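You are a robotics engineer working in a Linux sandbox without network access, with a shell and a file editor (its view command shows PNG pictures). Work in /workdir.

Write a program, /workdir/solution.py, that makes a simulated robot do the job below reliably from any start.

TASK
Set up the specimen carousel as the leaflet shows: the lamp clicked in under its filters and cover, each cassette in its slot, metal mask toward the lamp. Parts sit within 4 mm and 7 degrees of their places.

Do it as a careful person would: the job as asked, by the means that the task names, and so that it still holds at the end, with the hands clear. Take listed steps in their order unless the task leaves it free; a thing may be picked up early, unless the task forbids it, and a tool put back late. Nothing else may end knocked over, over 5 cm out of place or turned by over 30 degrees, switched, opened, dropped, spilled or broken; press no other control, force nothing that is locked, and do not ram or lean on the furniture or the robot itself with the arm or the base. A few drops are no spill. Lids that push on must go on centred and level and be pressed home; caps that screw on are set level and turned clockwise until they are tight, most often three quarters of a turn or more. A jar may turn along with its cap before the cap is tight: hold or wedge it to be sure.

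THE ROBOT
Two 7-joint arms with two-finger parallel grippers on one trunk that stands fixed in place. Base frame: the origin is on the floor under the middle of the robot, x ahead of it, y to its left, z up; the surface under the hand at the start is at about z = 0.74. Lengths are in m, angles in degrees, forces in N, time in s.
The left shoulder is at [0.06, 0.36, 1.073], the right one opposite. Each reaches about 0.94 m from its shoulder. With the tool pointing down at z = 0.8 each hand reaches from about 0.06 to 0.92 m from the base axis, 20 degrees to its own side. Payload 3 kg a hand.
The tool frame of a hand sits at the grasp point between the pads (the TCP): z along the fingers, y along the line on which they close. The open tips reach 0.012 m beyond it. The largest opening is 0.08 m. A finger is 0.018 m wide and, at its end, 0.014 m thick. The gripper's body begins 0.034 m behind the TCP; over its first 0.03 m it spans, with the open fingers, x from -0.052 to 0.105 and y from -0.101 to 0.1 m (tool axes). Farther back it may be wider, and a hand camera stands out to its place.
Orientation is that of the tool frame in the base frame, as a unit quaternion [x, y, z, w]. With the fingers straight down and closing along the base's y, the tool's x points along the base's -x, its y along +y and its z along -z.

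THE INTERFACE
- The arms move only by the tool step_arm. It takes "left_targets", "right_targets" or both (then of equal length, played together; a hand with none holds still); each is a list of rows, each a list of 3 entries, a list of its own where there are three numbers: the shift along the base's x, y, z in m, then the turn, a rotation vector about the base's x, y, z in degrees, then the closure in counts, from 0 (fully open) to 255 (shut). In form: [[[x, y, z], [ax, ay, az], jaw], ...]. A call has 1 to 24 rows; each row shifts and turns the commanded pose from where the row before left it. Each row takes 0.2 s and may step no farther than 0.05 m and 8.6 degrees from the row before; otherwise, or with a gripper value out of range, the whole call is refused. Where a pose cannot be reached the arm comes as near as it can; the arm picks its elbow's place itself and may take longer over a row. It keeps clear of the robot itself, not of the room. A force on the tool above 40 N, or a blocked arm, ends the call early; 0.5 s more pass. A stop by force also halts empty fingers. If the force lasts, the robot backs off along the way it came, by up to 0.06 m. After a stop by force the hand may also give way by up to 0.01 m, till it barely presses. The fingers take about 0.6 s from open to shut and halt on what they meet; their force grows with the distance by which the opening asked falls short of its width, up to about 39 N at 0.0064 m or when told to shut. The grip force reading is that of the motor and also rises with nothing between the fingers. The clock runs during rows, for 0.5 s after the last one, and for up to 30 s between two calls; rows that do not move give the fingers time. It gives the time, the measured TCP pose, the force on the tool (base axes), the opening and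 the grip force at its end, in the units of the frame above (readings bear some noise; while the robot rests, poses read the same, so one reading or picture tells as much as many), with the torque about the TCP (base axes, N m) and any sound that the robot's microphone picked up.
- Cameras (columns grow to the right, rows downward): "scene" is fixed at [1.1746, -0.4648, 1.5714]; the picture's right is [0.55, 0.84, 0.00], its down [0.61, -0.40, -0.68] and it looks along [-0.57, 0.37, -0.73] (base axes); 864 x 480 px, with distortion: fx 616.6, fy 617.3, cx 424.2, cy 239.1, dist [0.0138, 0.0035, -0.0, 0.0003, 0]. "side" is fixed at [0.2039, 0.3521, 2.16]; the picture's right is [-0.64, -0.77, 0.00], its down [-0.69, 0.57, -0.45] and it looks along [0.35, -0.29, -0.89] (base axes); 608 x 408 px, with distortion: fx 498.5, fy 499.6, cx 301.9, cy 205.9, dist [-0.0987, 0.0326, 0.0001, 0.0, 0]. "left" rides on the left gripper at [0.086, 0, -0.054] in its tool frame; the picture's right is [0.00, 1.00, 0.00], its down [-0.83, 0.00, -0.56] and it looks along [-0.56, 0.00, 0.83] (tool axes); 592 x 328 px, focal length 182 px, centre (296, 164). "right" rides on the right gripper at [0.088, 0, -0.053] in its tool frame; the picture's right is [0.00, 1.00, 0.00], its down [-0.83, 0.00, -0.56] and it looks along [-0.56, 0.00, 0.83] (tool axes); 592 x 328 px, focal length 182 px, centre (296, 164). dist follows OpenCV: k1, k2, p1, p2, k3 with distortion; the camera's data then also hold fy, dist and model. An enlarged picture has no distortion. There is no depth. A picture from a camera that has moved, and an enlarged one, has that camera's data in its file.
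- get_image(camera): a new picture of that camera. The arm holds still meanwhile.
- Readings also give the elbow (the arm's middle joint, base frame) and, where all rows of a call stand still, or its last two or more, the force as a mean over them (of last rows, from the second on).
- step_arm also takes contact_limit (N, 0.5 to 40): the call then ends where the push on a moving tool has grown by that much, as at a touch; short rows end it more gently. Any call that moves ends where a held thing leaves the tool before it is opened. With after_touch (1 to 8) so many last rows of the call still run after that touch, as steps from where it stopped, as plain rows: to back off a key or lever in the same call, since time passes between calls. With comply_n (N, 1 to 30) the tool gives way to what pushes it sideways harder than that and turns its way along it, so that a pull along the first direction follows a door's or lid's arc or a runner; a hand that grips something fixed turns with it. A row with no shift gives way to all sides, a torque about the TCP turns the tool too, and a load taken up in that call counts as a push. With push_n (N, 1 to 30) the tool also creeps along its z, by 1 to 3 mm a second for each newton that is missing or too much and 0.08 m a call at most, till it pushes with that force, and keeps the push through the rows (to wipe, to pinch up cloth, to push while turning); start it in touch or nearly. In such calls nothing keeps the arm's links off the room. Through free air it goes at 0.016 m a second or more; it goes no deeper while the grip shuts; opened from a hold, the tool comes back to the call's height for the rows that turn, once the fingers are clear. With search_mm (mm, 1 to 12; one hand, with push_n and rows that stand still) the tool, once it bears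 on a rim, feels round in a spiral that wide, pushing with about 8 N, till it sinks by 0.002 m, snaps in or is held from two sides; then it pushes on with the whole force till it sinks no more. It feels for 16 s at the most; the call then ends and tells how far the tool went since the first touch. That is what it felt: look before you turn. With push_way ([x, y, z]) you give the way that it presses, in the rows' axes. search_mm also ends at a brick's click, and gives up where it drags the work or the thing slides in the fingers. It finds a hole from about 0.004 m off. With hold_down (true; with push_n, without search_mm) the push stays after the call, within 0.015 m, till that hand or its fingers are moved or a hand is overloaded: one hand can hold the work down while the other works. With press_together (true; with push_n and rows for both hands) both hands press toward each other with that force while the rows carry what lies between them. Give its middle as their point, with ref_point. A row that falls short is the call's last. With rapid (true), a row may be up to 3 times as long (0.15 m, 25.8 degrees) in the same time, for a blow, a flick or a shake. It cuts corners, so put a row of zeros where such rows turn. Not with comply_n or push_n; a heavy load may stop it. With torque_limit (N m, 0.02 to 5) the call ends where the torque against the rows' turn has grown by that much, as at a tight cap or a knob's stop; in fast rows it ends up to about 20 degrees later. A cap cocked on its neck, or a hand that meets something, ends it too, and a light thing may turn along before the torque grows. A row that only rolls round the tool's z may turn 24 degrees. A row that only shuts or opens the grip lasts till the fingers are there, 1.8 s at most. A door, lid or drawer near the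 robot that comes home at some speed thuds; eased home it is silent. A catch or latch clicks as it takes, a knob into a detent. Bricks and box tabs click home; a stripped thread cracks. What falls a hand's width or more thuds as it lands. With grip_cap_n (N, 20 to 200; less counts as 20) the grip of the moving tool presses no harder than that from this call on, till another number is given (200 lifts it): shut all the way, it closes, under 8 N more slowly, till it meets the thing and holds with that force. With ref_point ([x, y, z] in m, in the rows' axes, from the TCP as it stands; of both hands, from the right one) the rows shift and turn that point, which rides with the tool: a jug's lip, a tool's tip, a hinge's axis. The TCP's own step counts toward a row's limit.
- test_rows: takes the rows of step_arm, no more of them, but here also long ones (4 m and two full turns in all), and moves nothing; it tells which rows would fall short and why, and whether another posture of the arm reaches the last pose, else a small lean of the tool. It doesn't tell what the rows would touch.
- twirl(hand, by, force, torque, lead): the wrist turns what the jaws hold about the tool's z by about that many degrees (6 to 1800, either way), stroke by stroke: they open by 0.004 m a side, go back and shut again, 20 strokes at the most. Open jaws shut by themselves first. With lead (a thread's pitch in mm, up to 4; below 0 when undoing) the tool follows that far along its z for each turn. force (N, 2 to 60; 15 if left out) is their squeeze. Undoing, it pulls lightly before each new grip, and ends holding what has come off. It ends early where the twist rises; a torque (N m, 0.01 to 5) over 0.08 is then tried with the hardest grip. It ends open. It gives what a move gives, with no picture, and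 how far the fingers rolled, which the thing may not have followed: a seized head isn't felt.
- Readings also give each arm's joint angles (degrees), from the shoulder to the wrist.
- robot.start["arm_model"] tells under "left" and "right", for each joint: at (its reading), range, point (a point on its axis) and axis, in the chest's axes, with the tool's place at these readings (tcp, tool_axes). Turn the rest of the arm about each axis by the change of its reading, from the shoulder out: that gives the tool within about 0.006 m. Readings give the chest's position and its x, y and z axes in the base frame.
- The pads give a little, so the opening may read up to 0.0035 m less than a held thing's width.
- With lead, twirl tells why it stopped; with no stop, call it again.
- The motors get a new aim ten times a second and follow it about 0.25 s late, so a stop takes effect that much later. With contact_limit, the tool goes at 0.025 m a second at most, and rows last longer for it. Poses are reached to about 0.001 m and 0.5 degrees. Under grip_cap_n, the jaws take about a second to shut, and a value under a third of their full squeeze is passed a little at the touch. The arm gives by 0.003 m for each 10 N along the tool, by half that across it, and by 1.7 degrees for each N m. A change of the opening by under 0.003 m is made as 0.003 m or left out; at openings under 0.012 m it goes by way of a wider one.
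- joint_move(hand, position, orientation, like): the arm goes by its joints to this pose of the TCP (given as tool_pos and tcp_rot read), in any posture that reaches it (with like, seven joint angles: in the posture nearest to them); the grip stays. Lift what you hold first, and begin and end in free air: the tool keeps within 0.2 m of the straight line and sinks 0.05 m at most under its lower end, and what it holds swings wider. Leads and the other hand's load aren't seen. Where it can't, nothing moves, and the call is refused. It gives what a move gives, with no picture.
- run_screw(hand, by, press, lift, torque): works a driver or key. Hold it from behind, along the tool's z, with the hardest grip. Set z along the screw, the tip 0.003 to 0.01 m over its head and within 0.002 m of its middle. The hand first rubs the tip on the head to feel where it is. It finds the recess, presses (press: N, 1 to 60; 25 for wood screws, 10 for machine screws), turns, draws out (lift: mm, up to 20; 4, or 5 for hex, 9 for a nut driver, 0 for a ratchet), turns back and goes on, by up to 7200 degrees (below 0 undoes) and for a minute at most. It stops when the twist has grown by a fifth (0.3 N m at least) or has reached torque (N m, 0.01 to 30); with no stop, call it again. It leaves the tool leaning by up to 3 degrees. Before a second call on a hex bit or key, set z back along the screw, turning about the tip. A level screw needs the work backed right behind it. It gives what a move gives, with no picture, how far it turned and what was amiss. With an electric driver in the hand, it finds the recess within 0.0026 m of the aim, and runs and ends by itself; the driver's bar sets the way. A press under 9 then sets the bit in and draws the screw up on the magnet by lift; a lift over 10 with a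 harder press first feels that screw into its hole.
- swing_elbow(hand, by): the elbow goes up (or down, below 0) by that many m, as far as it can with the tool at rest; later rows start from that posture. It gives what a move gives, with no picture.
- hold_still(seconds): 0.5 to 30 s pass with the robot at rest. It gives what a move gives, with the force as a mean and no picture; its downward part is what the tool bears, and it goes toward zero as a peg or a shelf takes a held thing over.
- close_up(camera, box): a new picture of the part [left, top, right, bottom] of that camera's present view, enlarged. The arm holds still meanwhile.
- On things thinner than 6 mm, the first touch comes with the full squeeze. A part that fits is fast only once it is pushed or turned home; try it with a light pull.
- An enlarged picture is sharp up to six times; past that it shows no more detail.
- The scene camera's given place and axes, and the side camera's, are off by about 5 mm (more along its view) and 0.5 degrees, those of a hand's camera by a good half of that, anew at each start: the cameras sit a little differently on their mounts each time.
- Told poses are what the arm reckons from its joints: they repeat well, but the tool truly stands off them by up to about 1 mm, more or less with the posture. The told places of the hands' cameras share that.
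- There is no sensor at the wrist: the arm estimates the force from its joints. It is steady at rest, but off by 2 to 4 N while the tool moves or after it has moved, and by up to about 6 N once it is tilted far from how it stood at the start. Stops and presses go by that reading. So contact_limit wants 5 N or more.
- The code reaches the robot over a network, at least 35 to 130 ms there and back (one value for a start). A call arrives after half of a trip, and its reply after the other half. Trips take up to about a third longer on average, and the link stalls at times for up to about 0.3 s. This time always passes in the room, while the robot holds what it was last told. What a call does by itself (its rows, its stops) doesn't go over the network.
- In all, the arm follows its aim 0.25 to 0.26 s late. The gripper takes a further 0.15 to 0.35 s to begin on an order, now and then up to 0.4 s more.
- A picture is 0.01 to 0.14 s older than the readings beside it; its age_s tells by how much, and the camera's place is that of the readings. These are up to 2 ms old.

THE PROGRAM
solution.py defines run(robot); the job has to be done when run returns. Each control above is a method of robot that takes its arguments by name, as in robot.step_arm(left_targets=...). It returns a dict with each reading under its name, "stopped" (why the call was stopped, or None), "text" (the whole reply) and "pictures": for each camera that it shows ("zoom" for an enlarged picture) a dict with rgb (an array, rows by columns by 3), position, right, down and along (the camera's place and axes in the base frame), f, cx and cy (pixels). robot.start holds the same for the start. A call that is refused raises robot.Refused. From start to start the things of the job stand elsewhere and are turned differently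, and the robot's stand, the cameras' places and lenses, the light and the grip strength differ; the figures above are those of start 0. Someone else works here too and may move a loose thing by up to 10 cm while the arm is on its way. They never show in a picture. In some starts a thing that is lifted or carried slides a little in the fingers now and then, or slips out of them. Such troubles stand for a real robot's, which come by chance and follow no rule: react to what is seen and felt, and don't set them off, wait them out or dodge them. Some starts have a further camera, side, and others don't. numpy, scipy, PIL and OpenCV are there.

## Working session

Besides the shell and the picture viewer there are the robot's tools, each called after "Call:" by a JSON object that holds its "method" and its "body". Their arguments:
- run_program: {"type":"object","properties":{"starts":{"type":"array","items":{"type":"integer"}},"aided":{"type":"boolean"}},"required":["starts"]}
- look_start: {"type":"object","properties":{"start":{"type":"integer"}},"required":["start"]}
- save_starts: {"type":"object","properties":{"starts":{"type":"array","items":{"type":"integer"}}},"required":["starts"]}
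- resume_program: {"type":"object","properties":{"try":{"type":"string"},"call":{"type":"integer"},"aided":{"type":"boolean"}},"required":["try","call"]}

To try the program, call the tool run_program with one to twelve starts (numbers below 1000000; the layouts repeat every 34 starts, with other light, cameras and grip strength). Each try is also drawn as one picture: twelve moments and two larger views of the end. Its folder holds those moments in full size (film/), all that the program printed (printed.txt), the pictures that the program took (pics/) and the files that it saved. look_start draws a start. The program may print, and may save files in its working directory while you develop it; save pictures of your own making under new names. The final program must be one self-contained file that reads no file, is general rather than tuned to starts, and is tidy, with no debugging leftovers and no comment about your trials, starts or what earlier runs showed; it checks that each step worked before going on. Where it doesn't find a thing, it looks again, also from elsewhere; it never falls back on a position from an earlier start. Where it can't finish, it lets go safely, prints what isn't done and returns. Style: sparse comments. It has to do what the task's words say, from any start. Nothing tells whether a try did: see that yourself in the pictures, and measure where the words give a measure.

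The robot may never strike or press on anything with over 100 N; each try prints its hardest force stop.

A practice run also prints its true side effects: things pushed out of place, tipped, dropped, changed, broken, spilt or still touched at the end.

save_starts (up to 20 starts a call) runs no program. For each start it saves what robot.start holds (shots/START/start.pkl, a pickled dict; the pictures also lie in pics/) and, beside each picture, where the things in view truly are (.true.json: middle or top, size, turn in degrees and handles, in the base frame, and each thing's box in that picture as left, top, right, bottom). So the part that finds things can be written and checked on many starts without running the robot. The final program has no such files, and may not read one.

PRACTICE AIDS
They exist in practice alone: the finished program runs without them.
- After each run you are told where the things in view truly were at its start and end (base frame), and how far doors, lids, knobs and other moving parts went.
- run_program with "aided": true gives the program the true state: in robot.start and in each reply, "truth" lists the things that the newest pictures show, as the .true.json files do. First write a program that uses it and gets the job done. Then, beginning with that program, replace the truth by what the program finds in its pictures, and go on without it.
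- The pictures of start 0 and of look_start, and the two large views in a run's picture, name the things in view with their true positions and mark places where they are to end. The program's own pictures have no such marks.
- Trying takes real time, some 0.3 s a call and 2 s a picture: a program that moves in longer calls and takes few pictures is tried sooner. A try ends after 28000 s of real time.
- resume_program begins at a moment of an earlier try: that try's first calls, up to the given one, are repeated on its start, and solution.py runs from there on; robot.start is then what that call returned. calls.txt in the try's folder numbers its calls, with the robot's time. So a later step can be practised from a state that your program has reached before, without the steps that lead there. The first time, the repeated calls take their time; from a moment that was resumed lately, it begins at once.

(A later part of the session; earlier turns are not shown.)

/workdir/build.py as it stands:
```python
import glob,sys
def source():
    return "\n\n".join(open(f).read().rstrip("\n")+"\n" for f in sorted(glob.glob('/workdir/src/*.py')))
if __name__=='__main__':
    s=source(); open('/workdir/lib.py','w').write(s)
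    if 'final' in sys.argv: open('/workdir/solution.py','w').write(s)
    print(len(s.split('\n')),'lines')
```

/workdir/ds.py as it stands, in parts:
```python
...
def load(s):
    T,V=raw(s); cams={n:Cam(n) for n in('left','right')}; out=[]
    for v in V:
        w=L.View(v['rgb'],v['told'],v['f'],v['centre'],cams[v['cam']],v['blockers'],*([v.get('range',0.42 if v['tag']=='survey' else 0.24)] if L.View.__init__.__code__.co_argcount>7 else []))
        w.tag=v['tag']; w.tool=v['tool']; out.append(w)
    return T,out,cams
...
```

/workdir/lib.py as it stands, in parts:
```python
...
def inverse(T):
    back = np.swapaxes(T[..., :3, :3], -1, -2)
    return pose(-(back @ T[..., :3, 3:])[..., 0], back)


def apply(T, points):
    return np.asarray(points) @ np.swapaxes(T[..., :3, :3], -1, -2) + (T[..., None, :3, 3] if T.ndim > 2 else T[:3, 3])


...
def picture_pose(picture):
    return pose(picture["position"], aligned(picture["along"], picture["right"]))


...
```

```bash
cd /workdir && cat src/e_vision.py; cat collect.py; cat t_vis.py; cat tv.sh; cat ds.py
```

```text
# ---------------------------------------------------------------- finding and measuring

COVERED = 150
AREA = np.array([[0.2, -0.75], [1.1, 0.75]])


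class Judge:
    """Scores poses of a shape by how its spots land on their paints. A spot that may be covered neither fits nor
    misses, but the telling paint has to show where no known thing explains it."""

    def __init__(self, shape, views, known):
        self.views = views
        groups = shape.groups + [[("", *row[1:]) for row in shape.telling]]
        rows = [(g, *row) for g, group in enumerate(groups) for row in group]
        names = sorted({row[1] for row in rows})
        self.points, self.normals = (np.float32(np.concatenate([row[k] for row in rows])) for k in (2, 3))
        group, layer, weight = np.concatenate(
            [[(g, names.index(paint), w)] * len(points) for g, paint, points, _, w in rows]).T
        self.layer = layer.astype(np.int32)
        self.weights = np.float32((group[:, None] == np.arange(len(groups))) * weight[:, None])
        self.powers = np.r_[np.full(len(shape.groups), 1 / len(shape.groups)), 0.3]
        self.maps = []
        for view in views:
            covered = view.cover(join(view.blockers, *[part.boxes for part in known]))
            floor = np.uint8(COVERED * np.maximum(covered, view.paint_map("teal") / 255 * ("teal" not in names)))
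            layers = []
            for name in names:
                paint = name or shape.telling[0][0]
                layer = np.maximum(view.paint_map(paint), floor * bool(name))
                if paint in PAINT:
                    taken = view.cover(join(view.blockers, *[part.pose @ boxes for part in known for other, boxes
                                                             in part.shape.painted if ALIKE[other, PAINT[paint]]]))
                    layer[taken] = np.minimum(layer[taken], COVERED if name else 30)
                layers.append(layer)
            self.maps.append(np.array(layers))

    def __call__(self, poses, only=None):
        hits = np.zeros((len(poses), self.weights.shape[1]), np.float32)
        seen = hits + 0.15 * self.weights.sum(0)
        for view, maps in zip(self.views, self.maps):
            if only not in (None, view):
                continue
            T = np.float32(inverse(view.pose) @ poses)
            x, y, z = (T[:, k, :3] @ self.points.T + T[:, k, 3:] for k in range(3))
            eye = inverse(T)[:, :3, 3].astype(np.float32)
            facing = unit(eye) @ self.normals.T + np.float32(size(self.normals) == 0)
            centre, f = np.float32((view.centre + 0.5) * view.shrink), np.float32(view.f * view.shrink)
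            z = f / np.maximum(z, 0.01)
            u, v = (x * z + centre[0]).astype(np.int32), (y * z + centre[1]).astype(np.int32)
            _, height, width = maps.shape
            weight = np.clip(2.5 * facing - 0.25, 0, 1) * ((u > 0) & (u < width) & (v > 0) & (v < height))
            found = maps.take((self.layer * height + v) * width + u, mode="clip")
            hits += (found * weight) @ self.weights / 255
            seen += weight @ self.weights
        return np.prod((hits / seen + 0.05) ** self.powers, axis=1)


def guesses(shape, view, found, area, count):
    """Poses at rest that put a spot of the shape's telling paint on a pixel of that paint."""
    rows, columns = np.nonzero(found > COVERED)
    rays = view.rays((np.c_[columns, rows] + 0.5) / view.shrink - 0.5)
    ground = view.eye + rays * (TABLE + 0.03 - view.eye[2]) / np.minimum(rays[:, 2:], -1e-3)
    chance = ((ground[:, :2] > area[0]) & (ground[:, :2] < area[1])).all(1) * 1.0
    if not chance.any():
        return join()
    chance /= cv2.blur(found, (31, 31))[rows, columns] + 30.0
    chance *= cv2.blur(view.paint_map("metal"), (31, 31))[rows, columns] + 10.0
    rays = rays[RANDOM.choice(len(rays), count, p=chance / chance.sum())]
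    kinds = RANDOM.choice(len(shape.rests), count, p=[rest[0] for rest in shape.rests])
    tilt, spread, low, high = np.array([(t, s, *h) for _, t, s, h in shape.rests], float)[kinds].T
    roll = 180 * RANDOM.integers(2, size=count) + 1.5 * spread * RANDOM.normal(size=count)
    poses = turn(Z, 360 * RANDOM.random(count)) @ turn(Y, tilt + spread * RANDOM.normal(size=count)) @ turn(Z, roll)
    points = np.concatenate([row[1] for row in shape.telling])
    lever = (poses[:, :3, :3] @ (points[RANDOM.integers(len(points), size=count)] - shape.middle)[..., None])[..., 0]
    height = TABLE + RANDOM.uniform(low, high) * MM + lever[:, 2]
    middle = view.eye + rays * ((height - view.eye[2]) / rays[:, 2])[:, None] - lever
    poses[:, :3, 3] = middle - poses[:, :3, :3] @ shape.middle
    return poses


def distinct(shape, poses, scores, count, gap=0.012):
    """The best poses, leaving out those close to a better one."""
    marks = apply(poses, shape.middle + [(0, 0, shape.height / 2), (0, 0, -shape.height / 2), (0.01, 0, 0)])
    order, kept = np.argsort(-scores)[:3000], []
    while len(order) and len(kept) < count:
        kept.append(order[0])
        order = order[size(marks[order] - marks[order[0]]).max(1) > gap]
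    return poses[kept], scores[kept]


def climb(shape, judge, poses, steps, tries=20):
    """Improves each pose by random steps of the given sizes (m)."""
    upright = len(shape.rests) == 1
    freedom = np.array([1, 1, 0, 0, 0, 1] if upright else [1, 1, 0.7, 1.5, 1.5, 1]) / ([1] * 3 + [shape.radius] * 3)
    for step in steps:
        moves = RANDOM.normal(size=(len(poses), tries, 6)) * freedom * step
        moves *= RANDOM.random(moves.shape) < 0.6
        moves[:, 0] = 0
        middles = pose(apply(poses, shape.middle[None]))
        trials = middles @ twist(moves) @ inverse(middles) @ poses[:, None]
        if not upright:
            trials[:, 1:4] = poses[:, None] @ shape.flips[1:]
            lowest = (trials[..., 2, :3] @ shape.corners.T).min(-1) + trials[..., 2, 3]
            trials[..., 2, 3] += np.maximum(0, TABLE - 3 * MM - lowest)
        scores = judge(trials.reshape(-1, 4, 4)).reshape(-1, tries)
        poses = trials[np.arange(len(poses)), scores.argmax(1)]
    return poses, scores.max(1)


def search(shape, judge, area, count, keep=4):
    """The few likeliest poses of a shape, with their scores."""
    poses = [join()]
    for view, maps in zip(judge.views, judge.maps):
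        tried = guesses(shape, view, maps[0], area, count)
        poses.append(tried[np.argsort(-judge(tried, view))[:count // 15]])
    poses = join(*poses)
    if not len(poses):
        return poses, np.zeros(0)
    poses, scores = distinct(shape, poses, judge(poses), 40)
    poses, scores = distinct(shape, *climb(shape, judge, poses, np.array([8, 6, 5, 4, 4, 3]) * MM), 10)
    return distinct(shape, *climb(shape, judge, poses, np.array([4, 3, 3, 2, 2, 1.5, 1, 1]) * MM, 40), keep)


def outline(shape, at, view, known):
    """The points of a shape's edges that the view shows, the outward normals there, and their paints."""
    points, tangent, first, second = np.swapaxes(shape.edges, 0, 1)
    ray = apply(inverse(at), view.eye) - points
    a, b = (first * ray).sum(1), (second * ray).sum(1)
    keep = np.where(shape.crease, a > 0, a * b < 0)
    normal = unit(np.cross(tangent, ray))[keep]
    normal *= np.sign((normal * (first * ~shape.crease[:, None] + second)[keep]).sum(1))[:, None]
    points, normal, crease = apply(at, points[keep]), normal @ at[:3, :3].T, shape.crease[keep]
    shown = view.holds(view.project(points), 4)
    others = join(known, view.blockers)
    if shown.any():
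        way = unit(points[shown].mean(0) - view.eye)
        off_ray = size(np.cross(others[:, :3, 3] - view.eye, way)) - np.linalg.norm(others[:, :3, :3], axis=(1, 2))
        others = others[off_ray < size(np.cross(points[shown] - view.eye, way)).max()]
        shown[shown] = ~(hidden(view.eye, (points + 0.3 * MM * normal)[shown], at @ shape.boxes) & ~crease[shown]
                         | hidden(view.eye, points[shown], others, 1.5 * MM))
    return points[shown], normal[shown], shape.paints[keep][shown]


def edges_near(view, points, normals, paints, reach):
    """How far along each normal the picture has an edge of that paint, how good it is, and a pixel's size."""
    pixels = view.project(points)
    across = (view.project(points + 1e-4 * normals) - pixels) / 1e-4
    grain = np.maximum(1 / size(across), 0.15 * MM)
    half = int(np.ceil(max(reach / np.median(grain), 1.5) * 2))
    steps = np.arange(-half - 4, half + 5) / 2
    colours = view.colours(pixels[:, None] + (across * grain[:, None])[:, None] * steps[:, None])
    match = MATCH[paints[:, None], colour_codes(colours)]
    slope = size(colours[:, 4:] - colours[:, :-4])
    before, here, after = slope[:, 1:-3], slope[:, 2:-2], slope[:, 3:-1]
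    inside = np.maximum(match[:, :-8], match[:, 1:-7])
    light = colours.min(2)
    likely = np.where(paints[:, None] == PAINT["white"], light[:, 2:-6] > light[:, 6:-2], inside * (1 - 0.6 * match[:, 8:]))
    good = ((here >= before) & (here > after)) * here ** 2 / (here ** 2 + 18 ** 2) * likely
    best = np.arange(len(points)), (good * np.exp(-(2 * steps[4:-4] / half) ** 2)).argmax(1)
    peak = 0.5 * (after[best] - before[best]) / np.maximum(2 * here[best] - before[best] - after[best], 1e-6)
    return (steps[4:-4][best[1]] + np.clip(peak, -1, 1) / 2) * grain, good[best], grain


def rates(points, normals, frame):
    """How far the points move along their normals for a small twist in a frame."""
    normals = normals @ frame[:3, :3]
    return np.c_[normals, np.cross(apply(inverse(frame), points), normals)]


def spread(shift, swing):
    return np.r_[np.broadcast_to(shift, 3) * MM, np.radians(np.broadcast_to(swing, 3))]


FREE = spread(8, 10)
UPRIGHT = spread((10, 10, 0.1), (0.02, 0.02, 10))


class Fit:
    """A pose fitted to the edges in some views. Its prior is the given pose, give or take `leeway` in `frame`."""

    def __init__(self, shape, start, views, known, leeway=FREE, frame=None, reaches=(4, 3, 2, 1.2, 0.8), cameras=()):
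        frame = pose(apply(start, shape.middle)) if frame is None else frame
        views = [view for view in views if view.holds(view.project(apply(start, shape.corners))).any()]
        slip = np.full(3 * len(views), (0.6 if len(views) > 1 else 0.01) * MM)
        stiffness = 1 / np.concatenate([leeway, slip] + [spread(3, 0.4)] * len(cameras)) ** 2
        x = np.concatenate([np.zeros(6), 0 * slip] + [untwist(camera.offset) for camera in cameras])
        self.pose = start
        for reach in np.array(reaches) * MM:
            rows, misses, goods, grains = [np.zeros((0, len(x)))], [[]], [[]], [[]]
            for k, view in enumerate(views):
                points, normals, paints = outline(shape, self.pose, view, known)
                if len(points):
                    miss, good, grain = edges_near(view, points + x[6 + 3 * k:9 + 3 * k], normals, paints, reach)
                    rows.append(np.hstack([rates(points, normals, frame)] + [normals * (v is view) for v in views] + [
                        -rates(points, normals, view.pose) * (view.camera is camera) for camera in cameras]))
                    misses.append(miss), goods.append(good), grains.append(grain)
            J, miss, good, grain = map(np.concatenate, (rows, misses, goods, grains))
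            step = np.zeros(len(x))
            for width in (1, 0.5, 0.3, 0.3):
                noise = grain + 0.3 * MM
                weight = good / noise ** 2 / (1 + ((miss - J @ step) / (width * reach + 0.3 * grain)) ** 2)
                information = J.T @ (J * weight[:, None]) + np.diag(stiffness)
                step = np.linalg.solve(information, J.T @ (weight * miss) - stiffness * x)
            x += step
            self.pose = frame @ twist(x[:6]) @ inverse(frame) @ start
            for camera, offset in zip(cameras, x[6 + len(slip):].reshape(-1, 6)):
                camera.offset = twist(offset)
        self.count = len(miss)
        self.quality = (good * np.exp(-((miss - J @ step) / (0.35 * MM + 0.6 * grain)) ** 2)).sum() / (len(miss) + 15)
        self.doubt = np.sqrt(np.diag(np.linalg.inv(information)))[:6]


def find(shape, views, known, area=AREA, count=8000):
    """The best fit of a shape anywhere in the area, with its merit; or None."""
    judge = Judge(shape, views, known)
    boxes = join(*[part.boxes for part in known])
    upright = len(shape.rests) == 1

    def best_of(poses):
        fits = [Fit(shape, start, views, boxes, UPRIGHT if upright else FREE) for start in poses]
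        for fit in fits:
            sunk = TABLE - apply(fit.pose, shape.corners)[:, 2].min()
            crushed = -clearance((fit.pose @ shape.boxes)[None], boxes)[0]
            fit.score = judge(fit.pose[None])[0] * (1 if upright or max(sunk, crushed) < 6 * MM else 0.7)
            fit.merit = fit.score ** 2 * fit.quality
        return max(fits, key=lambda fit: fit.merit, default=None)

    poses, scores = search(shape, judge, area, count)
    best = best_of(poses)
    if best and not upright:
        slid = join(best.pose @ shape.flips[:, None] @ pose(np.arange(-48, 49, 2)[:, None] * MM * Z))
        slid, _ = climb(shape, judge, distinct(shape, slid, judge(slid), 4, 0.007)[0], [1.5 * MM] * 2)
        best = max(best, best_of(slid), key=lambda fit: fit.merit)
    return best
import sys,os,pickle,time; sys.path.insert(0,'/workdir')
from lib import *
def run(robot):
    t0=time.time()
    arms={n:Arm(robot,n) for n in('left','right')}; truth=list(robot.start['truth']); out=[]
    leaf=[t for t in truth if t['name']=='leaflet'][0]
    L=pose(leaf['centre'])@turn(Z,leaf['yaw'])
    fixed=join(box((100,1400),1200,(0,865)),L@box(215,105,140))
    other=lambda a:arms['left' if a.name=='right' else 'right']
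    def go(a,q):
        r=a.route(q,join(fixed,other(a).boxes()))
        if r is None: print('no route'); return False
        for w in r: a.swing_to(w)
        return True
    def aim(a,c,az,tilt,dist):
        d=heading(az)*np.sin(np.radians(tilt))-Z*np.cos(np.radians(tilt))
        R=(pose(axes=aligned(d,-heading(az)))@turn(Y,20))[:3,:3]
        return pose(c-dist*d-R@a.camera.mount[:3,3],R)
    def reach(a,T):
        q,ok=a.chain.solve(T[None])
        return ok[0] and clearance(a.boxes(q),join(fixed,other(a).boxes()))[0]>0.015 and go(a,q[0])
    def keep(a,v,tag):
        out.append(dict(tag=tag,png=cv2.imencode('.png',v.rgb)[1],told=v.told,f=v.f,centre=v.centre,cam=a.name,blockers=v.blockers,tool=a.tool))
    corners=np.array(list(itertools.product((-1,1),repeat=3)))
    C=np.array(truth[0]['centre']); best=None
    go(arms['right'],arms['right'].rest)
    for a in arms.values():
        bl=lambda:join(hand_boxes(a.opening)[None][0].copy()*0+a.tool@hand_boxes(a.opening),other(a).boxes())
        for az in (80,0,-90,-180):
            if reach(a,aim(a,np.array([0.63,0.23*a.side,0.75]),az*a.side,24,0.46)):
                keep(a,a.camera.panorama(bl()),'survey')
                eye=(a.tool@a.camera.mount)
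                if az==(0 if L[0,3]>0.6 else -180) and a.side*L[1,3]>0:
                    keep(a,a.camera.shoot(apply(L,corners*[0.12,0.02,0.06]-[0,0.02,0.04]),bl()),'leaflet')
        for az,tilt in ((-150,30),(-45,40),(60,30)):
            if reach(a,aim(a,C,az*a.side,tilt,0.25)): keep(a,a.camera.shoot(C+corners*[0.08,0.08,0.01],bl()),'carousel')
        mine=[k for k in range(1,14) if k<len(truth) and (truth[k]['centre'][1]-C[1])*a.side>0]
        for k in np.random.permutation(mine)[:4]:
            t=truth[k]; p=np.array(t['centre'])
            for flip in (0,180):
                yaw=(t['yaw']+90+90)%180-90+flip if k<10 else flip
                if reach(a,pose([p[0],p[1],max(0.9,t['foot_top_z'][1]+0.08)],aligned(-Z,-heading(yaw)))):
                    keep(a,a.camera.shoot(p+corners*0.05,bl()),'near%d'%k); break
        go(a,a.rest)
    pickle.dump((truth,out),open('/workdir/data/%s.pkl'%os.getcwd().split('start')[-1],'wb'))
    print(len(out),'views',round(time.time()-t0),'s')
import sys,time
from ds import *
from lib import *
np.set_printoptions(precision=2,suppress=True,linewidth=170)
COL='black red green yellow purple orange blue pink teal'.split()
SH=[carousel_shape()]+[cassette_shape(c) for c in COL]+[filter_shape('amber',16,95),filter_shape('sky',25,113),cover_shape(),lamp_shape(),rack_shape(),leaflet_shape()]
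NM=['carousel']+COL+['narrow','wide','cover','lamp','rack','leaflet']
def draw(v,items,crop=None,z=1,reach=0.001):
    im=cv2.resize(np.clip(v.rgb*v.camera.gain,0,255).astype(np.uint8)[...,::-1],None,fx=z,fy=z,interpolation=cv2.INTER_CUBIC)
    for sh,P in items:
        p,n,pa=outline(sh,P,v,join())
        if not len(p): continue
        m,g,gr=edges_near(v,p,n,pa,reach)
        for u,gg,mm in zip(v.project(p),g,m):
            c=tuple(np.int32(np.round((u+0.5)*z-0.5)).tolist()); cv2.circle(im,c,1,(0,255,0) if gg>0.3 and abs(mm)<0.0007 else (0,0,255),-1)
    if crop is not None:
        u=(v.project(crop[0])*z).astype(int); r=int(crop[1]*z); im=cv2.copyMakeBorder(im,2000,2000,2000,2000,0)[u[1]+2000-r:u[1]+2000+r,u[0]+2000-r:u[0]+2000+r]
    return im
if __name__=='__main__':
  for s in map(int,sys.argv[1:]):
    T,V,cams=load(s); S=[v for v in V if v.tag=='survey']
    for c in cams.values(): Camera.balance(c,[v for v in S if v.camera is c]); 
    print('start',s,[c.gain for c in cams.values()])
    P={}; parts=[Part(n,sh) for n,sh in zip(NM,SH)]; line=[]
    for rnd in (0,1):
      for k in [0,15,2,3,5,8,6,4,9,1,10,11,12,13,7,14]:
        sh=SH[k]
        if parts[k].sure: continue
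        known=[p for p in parts if p.sure and p.name!='rack']; kb=join(*[p.boxes for p in known])
        area=AREA
        if k==14: m=np.median([p.middle[:2] for p in parts[1:10] if p.sure],0); area=np.array([m-0.2,m+0.2])
        t=time.time(); f=find(sh,S,known,area,8000*(1+3*rnd))
        if k==0:
            f=Fit(sh,f.pose,S+[v for v in V if v.tag=='carousel'],join(),UPRIGHT,reaches=(7,5,4,3,2,1.2,0.8),cameras=list(cams.values())); f.score=1; f.merit=f.quality
        tr=np.array(T[k]['centre']) if k<14 else apply(f.pose,sh.middle)
        P[k]=parts[k].pose=f.pose
        parts[k].sure=f.score>0.55 and f.quality>0.27
        e=(apply(P[k],sh.middle)-tr)*1e3; te=angle(P[k][:3,2],Z)-T[k]['tilt'] if k<14 else 0
        if k in(10,11): te=min(te,180-te)
        line.append('%s %.2f %.2f'%(NM[k],f.score,f.quality)+(' %s t%.0f'%(e.round(),te) if size(e)>2.5 or abs(te)>2 else '')+('' if parts[k].sure else ' ??'))
    print(' | '.join(line))
    pickle.dump((P,{n:(c.offset,c.gain) for n,c in cams.items()}),open('data/%d.fit'%s,'wb'))
export OMP_NUM_THREADS=1 OPENBLAS_NUM_THREADS=1
echo $@ | tr ' ' '\n' | xargs -P2 -I{} sh -c 'python3 t_vis.py {} > v/t{}.txt 2>&1'; for s in $@; do cat v/t$s.txt; done
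import pickle,cv2,numpy as np
from mont import mont
def raw(s):
    T,V=pickle.load(open('/workdir/data/%d.pkl'%s,'rb'))
    for v in V: v['rgb']=cv2.imdecode(v['png'],1)
    return T,V
import lib as L
class Cam:
    def __init__(s,n): s.name=n; s.offset=np.eye(4); s.gain=np.ones(3)
def load(s):
    T,V=raw(s); cams={n:Cam(n) for n in('left','right')}; out=[]
    for v in V:
        w=L.View(v['rgb'],v['told'],v['f'],v['centre'],cams[v['cam']],v['blockers'],*([v.get('range',0.42 if v['tag']=='survey' else 0.24)] if L.View.__init__.__code__.co_argcount>7 else []))
        w.tag=v['tag']; w.tool=v['tool']; out.append(w)
    return T,out,cams
def plane(v,P,w,h,res):
    u,vv=np.meshgrid(np.arange(-w,w,res),-np.arange(-h,h,res)); X=L.apply(P,np.c_[u.ravel(),vv.ravel(),0*u.ravel()])
    l=L.apply(L.inverse(v.told@v.camera.offset),X); p=(v.centre+v.f*l[:,:2]/l[:,2:]).reshape(*u.shape,2).astype(np.float32)
    return cv2.remap(v.rgb,p[...,0],p[...,1],cv2.INTER_CUBIC)[...,::-1].copy()
```

View /workdir/start0/pics/000_scene.png

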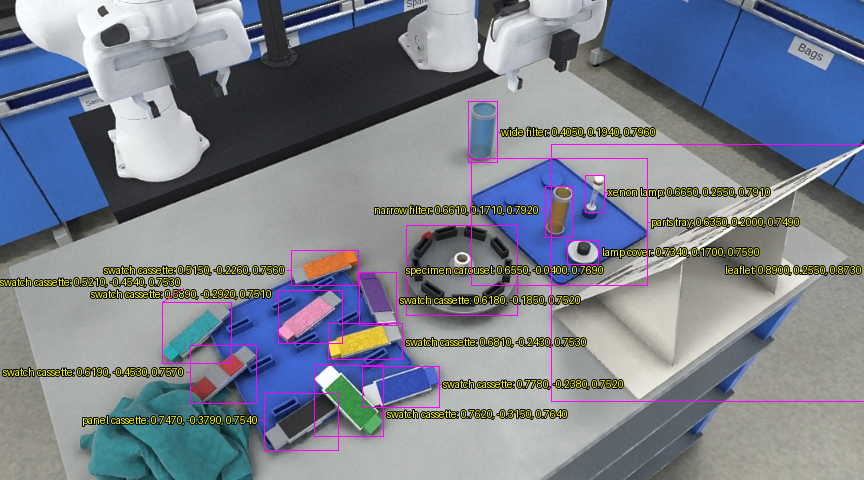

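```bash
cd /workdir && ls shots/5 shots/5/pics runs data && python3 - <<'E'
import json
T=json.load(open('shots/5/pics/000_scene.true.json'))
T=T if isinstance(T,list) else T.get('things',T)
for t in T: print({k:v for k,v in t.items() if k not in('box','handles')})
E
cat mont.py; cat t_dims.py | head -60
```

```text
data:
0.fit
0.pkl
1.fit
1.pkl
2.fit
2.pkl
9.fit
9.pkl

runs:
003_start10
004_start12
005_start23
006_start23
007_start12
008_start0
008_start1
009_start15
009_start18
009_start2
009_start21
009_start25
009_start3
009_start30
009_start5
009_start7
009_start9

shots/5:
pics
start.pkl

shots/5/pics:
000_left.json
000_left.png
000_left.true.json
000_right.json
000_right.png
000_right.true.json
000_scene.json
000_scene.png
000_scene.true.json
000_side.json
000_side.png
000_side.true.json
{'name': 'specimen carousel', 'centre': [0.701, 0.015, 0.769], 'size': [0.188, 0.191, 0.058], 'yaw': -169.0, 'tilt': 0, 'foot_top_z': [0.74, 0.798]}
{'name': 'panel cassette', 'centre': [0.687, -0.336, 0.801], 'size': [0.038, 0.012, 0.112], 'yaw': -90.0, 'tilt': 3, 'foot_top_z': [0.745, 0.857]}
{'name': 'swatch cassette', 'centre': [0.64, -0.172, 0.754], 'size': [0.038, 0.012, 0.112], 'yaw': 11.0, 'tilt': 93, 'foot_top_z': [0.745, 0.762]}
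{'name': 'swatch cassette', 'centre': [0.6, -0.185, 0.801], 'size': [0.038, 0.012, 0.112], 'yaw': -90.0, 'tilt': 0, 'foot_top_z': [0.745, 0.857]}
{'name': 'swatch cassette', 'centre': [0.54, -0.293, 0.754], 'size': [0.038, 0.012, 0.112], 'yaw': 63.0, 'tilt': 80, 'foot_top_z': [0.737, 0.771]}
{'name': 'swatch cassette', 'centre': [0.649, -0.291, 0.785], 'size': [0.038, 0.012, 0.112], 'yaw': 51.0, 'tilt': 46, 'foot_top_z': [0.742, 0.828]}
{'name': 'swatch cassette', 'centre': [0.762, -0.218, 0.801], 'size': [0.038, 0.012, 0.112], 'yaw': 126.0, 'tilt': 0, 'foot_top_z': [0.745, 0.857]}
{'name': 'swatch cassette', 'centre': [0.711, -0.297, 0.751], 'size': [0.038, 0.012, 0.112], 'yaw': 179.0, 'tilt': 89, 'foot_top_z': [0.744, 0.757]}
{'name': 'swatch cassette', 'centre': [0.749, -0.266, 0.763], 'size': [0.038, 0.012, 0.112], 'yaw': -137.0, 'tilt': 88, 'foot_top_z': [0.754, 0.772]}
{'name': 'swatch cassette', 'centre': [0.6, -0.335, 0.801], 'size': [0.038, 0.012, 0.112], 'yaw': -90.0, 'tilt': 0, 'foot_top_z': [0.745, 0.857]}
{'name': 'narrow filter', 'centre': [0.668, 0.229, 0.792], 'size': [0.032, 0.032, 0.095], 'yaw': 14.0, 'tilt': 0, 'foot_top_z': [0.745, 0.84]}
{'name': 'wide filter', 'centre': [0.61, 0.305, 0.801], 'size': [0.05, 0.05, 0.113], 'yaw': -90.0, 'tilt': 0, 'foot_top_z': [0.745, 0.858]}
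{'name': 'lamp cover', 'centre': [0.642, 0.383, 0.755], 'size': [0.054, 0.054, 0.028], 'yaw': 62.0, 'tilt': 4, 'foot_top_z': [0.739, 0.772]}
{'name': 'xenon lamp', 'centre': [0.715, 0.305, 0.791], 'size': [0.018, 0.018, 0.092], 'yaw': -90.0, 'tilt': 0, 'foot_top_z': [0.745, 0.837]}
{'name': 'parts tray', 'centre': [0.685, 0.25, 0.749], 'size': [0.22, 0.26, 0.019], 'yaw': -90.0, 'tilt': 0, 'foot_top_z': [0.74, 0.759]}
{'name': 'parts tray', 'centre': [0.685, -0.26, 0.75], 'size': [0.24, 0.26, 0.02], 'yaw': -90.0, 'tilt': 0, 'foot_top_z': [0.74, 0.76]}
import cv2, numpy as np, sys
def mont(files, out, cols=2, size=None, labels=None):
    ims=[cv2.imread(f) if isinstance(f,str) else f for f in files]
    if size is None: size=(ims[0].shape[1],ims[0].shape[0])
    ims=[cv2.resize(i,size,interpolation=cv2.INTER_AREA if i.shape[1]>size[0] else cv2.INTER_CUBIC) for i in ims]
    for k,i in enumerate(ims):
        l=labels[k] if labels else (files[k][-24:] if isinstance(files[k],str) else str(k))
        cv2.putText(i,l,(3,14),0,0.5,(0,0,255),1)
    while len(ims)%cols: ims.append(np.zeros_like(ims[0]))
    cv2.imwrite(out,np.vstack([np.hstack(ims[r:r+cols]) for r in range(0,len(ims),cols)]))
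if __name__=='__main__':
    cols=int(sys.argv[2]); w=int(sys.argv[3])
    i=cv2.imread(sys.argv[4]); mont(sys.argv[4:],sys.argv[1],cols,(w,int(w*i.shape[0]/i.shape[1])))
from t_vis import *
import scipy.linalg as sl
def cas(d,c): return [block("metal",d['t'],d['fw'],(d['f0'],19)),block("metal",d['t'],d['w'],(d['z0'],d['z1'])),block(c,(d['t'],d['st']),d['sw'],(d['s0'],d['s1'])),block(c,(-d['st'],-d['t']),d['sw'],(d['s0'],d['s1'])),block("metal",(d['t'],d['mt']),d['mw'],(d['m0'],d['m1'])),block(c,d['tt'],d['tw'],(d['t0'],d['t1']))]
def car(d):
    return [block("black",d['st'],d['sw'],(d['z0'],d['z1'])).moved(turn(Z,20+40*k)@pose((d['R']*MM,0,0))) for k in range(9)]+[cylinder("metal",d['r'],(d['d0'],d['z0']),spacing=8),cylinder("white",d['sr'],(42,d['sz'])),cylinder("metal",d['pr'],(34,d['pz']))]
def tube(d,c): return [cylinder(c,d['g'],(d['b1'],d['t0'])),cylinder("metal",d['rb'],(d['b0'],d['b1'])),cylinder("metal",d['r'],(d['t0'],d['h'])),rim("white",d['r'],d['h']),rim("white",d['ri'],d['h'],1,-1),rim("white",d['rb'],d['b1'])]
def lamp(d): return [cylinder("white",d['rb'],(d['b0'],d['b1'])),cylinder("white",d['r'],(d['c0'],d['h'])),cylinder("white",d['r2'],(d['e0'],d['e1'])),rim("white",d['rt'],d['h']),rim("white",d['rb2'],d['b1'])]
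def cover(d): return [cylinder("metal",d['p'],(0,8)),cylinder("metal",d['r'],(d['d0'],d['d1'])),cylinder("black",d['k'],(d['d1'],d['h']))]
D=dict(cas=dict(t=3,fw=15,f0=0,w=19,z0=19,z1=97,st=4,sw=17,s0=22,s1=96,mt=5.5,mw=19,m0=46.5,m1=70.5,tt=6,tw=13,t0=96,t1=112),
 car=dict(st=6.5,sw=19,z0=34,z1=50,R=76,r=93.5,d0=28,sr=12.5,sz=58,pr=20.7,pz=42),
 narrow=dict(g=15,b0=0,b1=5,t0=88,h=95,r=16,ri=13.6,rb=16),wide=dict(g=24,b0=0,b1=5,t0=106,h=113,r=25,ri=22.6,rb=25),
 lamp=dict(rb=9,b0=14,b1=22,r=7.5,c0=86,h=92,r2=7.5,e0=72,e1=80,rt=7,rb2=8.5),cover=dict(p=21.5,r=27,d0=8,d1=12,k=11,h=28))
KIND=['car']+['cas']*9+['narrow','wide','cover','lamp']
def solids(k,d): return car(d) if k==0 else cas(d,COL[k-1]) if k<10 else tube(d,'amber') if k==10 else tube(d,'sky') if k==11 else cover(d) if k==12 else lamp(d)
def shape(k,d): return Shape(solids(k,d),SH[k].groups,SH[k].rests,SH[k].height/MM)
keys=[(a,b) for a in D for b in D[a]]; D0={a:dict(D[a]) for a in D}; ND=len(keys); NB=4
bcls=lambda p:np.select([p==PAINT['metal'],p==PAINT['white'],p==PAINT['black']],[0,1,2],3)
sets=[]
for s in map(int,sys.argv[1:]):
    T,V,cams=load(s); P,cal=pickle.load(open('data/%d.fit'%s,'rb'))
    for n,c in cams.items(): c.offset,c.gain=cal[n]
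    V=[v for v in V if v.tag!='leaflet']
    for k in range(10,14):
        if P[k][2,2]<0: P[k]=P[k]@SH[k].flips[1]
        if T[k]['tilt']==0: P[k]=pose(np.r_[apply(P[k],SH[k].middle)[:2],T[k]['foot_top_z'][0]])
    ks=[k for k in range(14) if size(apply(P[k],SH[k].middle)-T[k]['centre'])<0.004]
    sets.append((T,V,list(cams.values()),P,ks,np.zeros((len(V),3))))
bias=np.zeros(NB)
for reach in (2e-3,1.5e-3,1.2e-3,1e-3,1e-3):
    sh={k:shape(k,D[KIND[k]]) for k in range(14)}; dP={}
    for k in range(14):
        d=D[KIND[k]]; dP[k]={}
        for b in d:
            for e in (1e-4,-1e-4):
                s2=np.concatenate([x.edges for x in solids(k,{**d,b:d[b]+e})])
                if len(s2)==len(sh[k].edges): dP[k][keys.index((KIND[k],b))]=(s2[:,0]-sh[k].edges[:,0])/e; break
    Hs=np.zeros((ND+NB,ND+NB)); gs=np.zeros(ND+NB); back=[]
    for T,V,cams,P,ks,slip in sets:
        n=ND+NB+12+3*len(V)+6*14; H=np.zeros((n,n)); g=np.zeros(n); o=ND+NB
        for k in ks:
            kb=join(*[P[j]@SH[j].boxes for j in range(14) if j!=k]); fr=pose(apply(P[k],sh[k].middle))
            tmp=sh[k].paints; sh[k].paints=np.arange(len(tmp))
            for iv,v in enumerate(V):
                p,nn,idx=outline(sh[k],P[k],v,kb)
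                if len(p)<10: continue
                m,gd,gr=edges_near(v,p+slip[iv],nn,tmp[idx],reach); m=m-bias[bcls(tmp[idx])]*gr
                J=np.zeros((len(p),n)); nl=nn@P[k][:3,:3]
                for j,dd in dP[k].items(): J[:,j]=(dd[idx]*nl).sum(1)
                J[np.arange(len(p)),ND+bcls(tmp[idx])]=gr
                ic=o+6*cams.index(v.camera); J[:,ic:ic+6]=-rates(p,nn,v.pose); J[:,o+12+3*iv:o+15+3*iv]=nn; ip=o+12+3*len(V)+6*k; J[:,ip:ip+6]=rates(p,nn,fr)
                w=gd/(gr+0.1e-3)**2/(1+(m/(0.25*reach+0.3*gr))**2)*0.3
                H+=J.T@(J*w[:,None]); g+=J.T@(w*m)
            sh[k].paints=tmp
        for ic,c in enumerate(cams): st=1/spread(3,0.4)**2; i=np.arange(6)+o+6*ic; H[i,i]+=st; g[i]-=st*untwist(c.offset)
        i=np.arange(3*len(V))+o+12; H[i,i]+=1/0.5e-3**2; g[i]-=slip.ravel()/0.5e-3**2
        for k in range(14):
            i=np.arange(6)+o+12+3*len(V)+6*k; up=k==0 or (k>=10 and T[k]['tilt']==0)
            st=1/(spread((5,5,0.1),(0.02,0.02,10)) if up else spread((1.5,1.5,0.7),5))**2; H[i,i]+=st
            if not up and k in ks: g[i[:3]]+=st[:3]*(T[k]['centre']-apply(P[k],sh[k].middle))
        A=np.linalg.solve(H[o:,o:],np.c_[H[o:,:o],g[o:]]); Hs+=H[:o,:o]-H[:o,o:]@A[:,:-1]; gs+=g[:o]-H[:o,o:]@A[:,-1]; back.append(A)
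```

```bash
cd /workdir && cut -c1-260 runs/006_start23/printed.txt | head -50; python3 - <<'E'
import pickle,json,numpy as np,cv2
zs=[]
for s in range(34):
    st=pickle.load(open('shots/%d/start.pkl'%s,'rb'))
    zs.append([st['left_tool_pos'][2],st['right_tool_pos'][2],*st['pictures']['scene']['position'],st['chest position'][2],st['pictures']['left']['f'],st['pictures']['scene']['f']])
zs=np.array(zs); print(zs.min(0).round(3),zs.max(0).round(3))
E
```

```text
jm left [ -5.8 -28.8  -0.  143.1  -0.   65.7  -5.9] 0.0 [-5.4, -28.9, -0.3, 143.1, -0.3, 65.7, -5.6] [-0.3 -0.1  0.2] [ 0.11 -0.11  0.11] 1.4 0.5 None []
jm right [37.6 34.6  0.  94.2  0.  51.2 37.6] 0.0 [37.1, 34.7, 0.6, 94.2, -0.3, 51.1, 37.8] [-0.1  0.7 -0.3] [0.11 0.   0.  ] 1.9 0.6 None []
jm right [ 37.4  23.6   0.   97.2  -0.   59.2 -52.6] 0.0 [34.8, 23.4, 3.0, 97.6, -1.3, 58.8, -51.8] [-0.4 -0.2  0.1] [ 0.16 -0.16  0.  ] 3.2 1.1 None []
jm right [ 15.   23.3   4.5 121.7  75.9  46.5 -42.6] 0.0 [14.2, 23.3, 5.3, 121.7, 75.8, 46.3, -42.4] [ 0.3 -0.6 -0.1] [ 0.05  0.1  -0.21] 2.9 0.8 None []
jm right [ 77.9  57.9 -51.7  74.8  26.9  77.3 113.3] 0.0321 [81.2, 62.6, -59.1, 74.1, 34.3, 80.0, 115.7] [ 0.  -0.4 -0.4] [-0.11  0.07 -0.09] 4.8 1.3 None []
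jm right [  47.2   15.    -1.7  114.8  -24.6   41.2 -107.1] 0.0 [45.5, 15.0, 0.1, 114.8, -25.2, 41.6, -106.8] [-0.3 -0.4 -0.1] [-0.23  0.02  0.06] 6.3 1.8 None []
jm right [ 104.9   30.3  -56.7  128.1  154.8    7.6 -122.2] 0.0 [106.5, 31.4, -58.0, 128.4, 153.6, 8.1, -120.0] [-0.5  0.2 -0.1] [-0.14 -0.31 -0.11] 5.2 1.5 None []
jm right [  6.2  31.1   5.7 132.   99.8  84.   16.2] 0.0 [6.3, 31.1, 5.5, 132.0, 99.8, 84.3, 16.1] [-0.2 -0.3  0.2] [0. 0. 0.] 4.3 1.1 None []
go left 6 [ 0.3 -0.3  0.3] [-0.    0.11  0.11] None [-2.6, 12.4, 2.8, 115.7, -0.8, 52.0, 0.6] [-1.1, -0.9, -0.6] 0.061 []
go left 8 [ 0.3 -0.3  0. ] [ 0.   -0.11  0.  ] None [-2.2, 27.5, 2.2, 118.8, -1.8, 33.7, 1.3] [1.6, 0.7, -1.5] 0.061 []
grip left 255 0.015 33.5 [1.9, 0.8, -1.7] 35.6 None []
go left 4 [0.7 0.1 0. ] [ 0.    0.23 -0.34] None [-2.5, 12.5, 2.6, 115.5, -0.7, 52.2, 0.0] [-1.2, -0.6, -2.1] 0.015 []
go left 7 [-0.2  0.3 -1.3] [0.11 0.   0.34] None [13.8, -1.2, 16.8, 131.3, 0.3, 49.8, 30.7] [-2.3, 1.2, -0.4] 0.015 []
go left 3 [-0.5 -1.2  0.1] [-0.23 -0.23 -0.34] None [14.6, 14.5, 16.2, 111.3, -4.8, 54.6, 32.9] [-1.4, -0.7, -2.1] 0.015 []
go left 6 [-0.4  0.2  0.4] [-0.23  0.23  0.11] None [15.9, 23.7, 14.4, 114.9, -8.1, 42.4, 35.2] [-0.6, -0.2, -0.3] 0.015 []
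go left 12 [ 0.1  0.1 24.8] [-0.    0.23  0.11] stopped in row 6 (left hand): the force on the tool changed by as much as was asked; the commanded pose now lies on the row's line, as far along as the tool got [16.2, 24.8, 14.0, 114.7, -8.7, 41.7, 35.6] [-1.7, 
z 0.8858
time: 49.6
left_tool_pos: [0.5867, 0.0583, 0.874]
left_tcp_rot: [-0.001, 1.0, 0.001, 0.001]
left_ft_force: [-2.6, -2.8, 13.1]
left_mean force: [-1.7, -2.63, 8.57]
left_moment: [0.05, 0.06, -0.1]
left_opening: 0.015
left_grasp_force: 32.5
left_joint angles: [16.6, 26.1, 13.6, 114.7, -9.4, 40.2, 36.1]
left_elbow: [0.257, 0.281, 1.321]
right_tool_pos: [0.4995, -0.0661, 0.8741]
right_tcp_rot: [-0.499, -0.5, -0.5, 0.501]
right_ft_force: [3.0, 2.9, -3.9]
right_mean force: [2.91, 2.62, -3.88]
right_moment: [0.5, -0.04, -0.13]
right_opening: 0.0801
right_grasp_force: 0.1
right_joint angles: [6.3, 31.2, 5.5, 132.0, 99.8, 84.3, 16.0]
right_elbow: [0.2919, -0.3271, 1.3011]
left joints allow a turn about the tool's z of: [270.0, -120.0]
chest position: [-0.0002, -0.0002, 1.0731]
chest axes: [[1.0, 0.0, 0.0003], [0.0, 1.0, 0.0001], [-0.0003, -0.0001, 1.0]]
heard: snap
time: 51.8
left_tool_pos: [0.5869, 0.0581, 0.8739]
left_tcp_rot: [-0.001, 1.0, 0.0, 0.003]
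left_ft_force: [-6.2, -0.5, 24.5]
left_mean force: [-5.78, -0.7, 23.35]
left_moment: [0.05, 0.05, -0.1]
left_opening: 0.015
left_grasp_force: 32.8
left_joint angles: [16.7, 26.1, 13.5, 114.8, -9.4, 39.8, 36.2]
left_elbow: [0.257, 0.281, 1.321]
[ 9.910e-01  9.930e-01 -6.000e-03 -1.016e+00  1.419e+00  1.073e+00
  1.821e+02  3.955e+02] [  1.098   1.099   1.297   1.144   2.052   1.073 182.1   641.3  ]
```

```bash
cd /workdir && cat > t_order.py <<'E'
import pickle,json,numpy as np,cv2
from lib import *
from mont import mont
rows=[];leaf=[]
for s in range(34):
    st=pickle.load(open('shots/%d/start.pkl'%s,'rb'))
    T=json.load(open('shots/%d/pics/000_scene.true.json'%s)); T=T if isinstance(T,list) else T.get('things',T)
    p=st['pictures']['scene']; P=inverse(picture_pose(p)); row=[]
    for t in [t for t in T if 'cassette' in t['name']]:
        l=apply(P,t['centre']); u=(np.array([p['cx'],p['cy']])+p['f']*l[:2]/l[2]).astype(int)
        im=cv2.copyMakeBorder(p['rgb'],60,60,60,60,0)[u[1]+60-22:u[1]+60+22,u[0]+60-22:u[0]+60+22]
        row.append(cv2.resize(im,(36,36))[...,::-1])
    while len(row)<9: row.append(np.zeros((36,36,3),np.uint8))
    rows.append(np.hstack(row+[np.full((36,12,3),255,np.uint8)]))
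rows+= [0*rows[0]]*2
cv2.imwrite('v/a.png',np.hstack([np.vstack(rows[k:k+12]) for k in (0,12,24)]))
E
python3 build.py && python3 t_order.py
```

```text
974 lines
```

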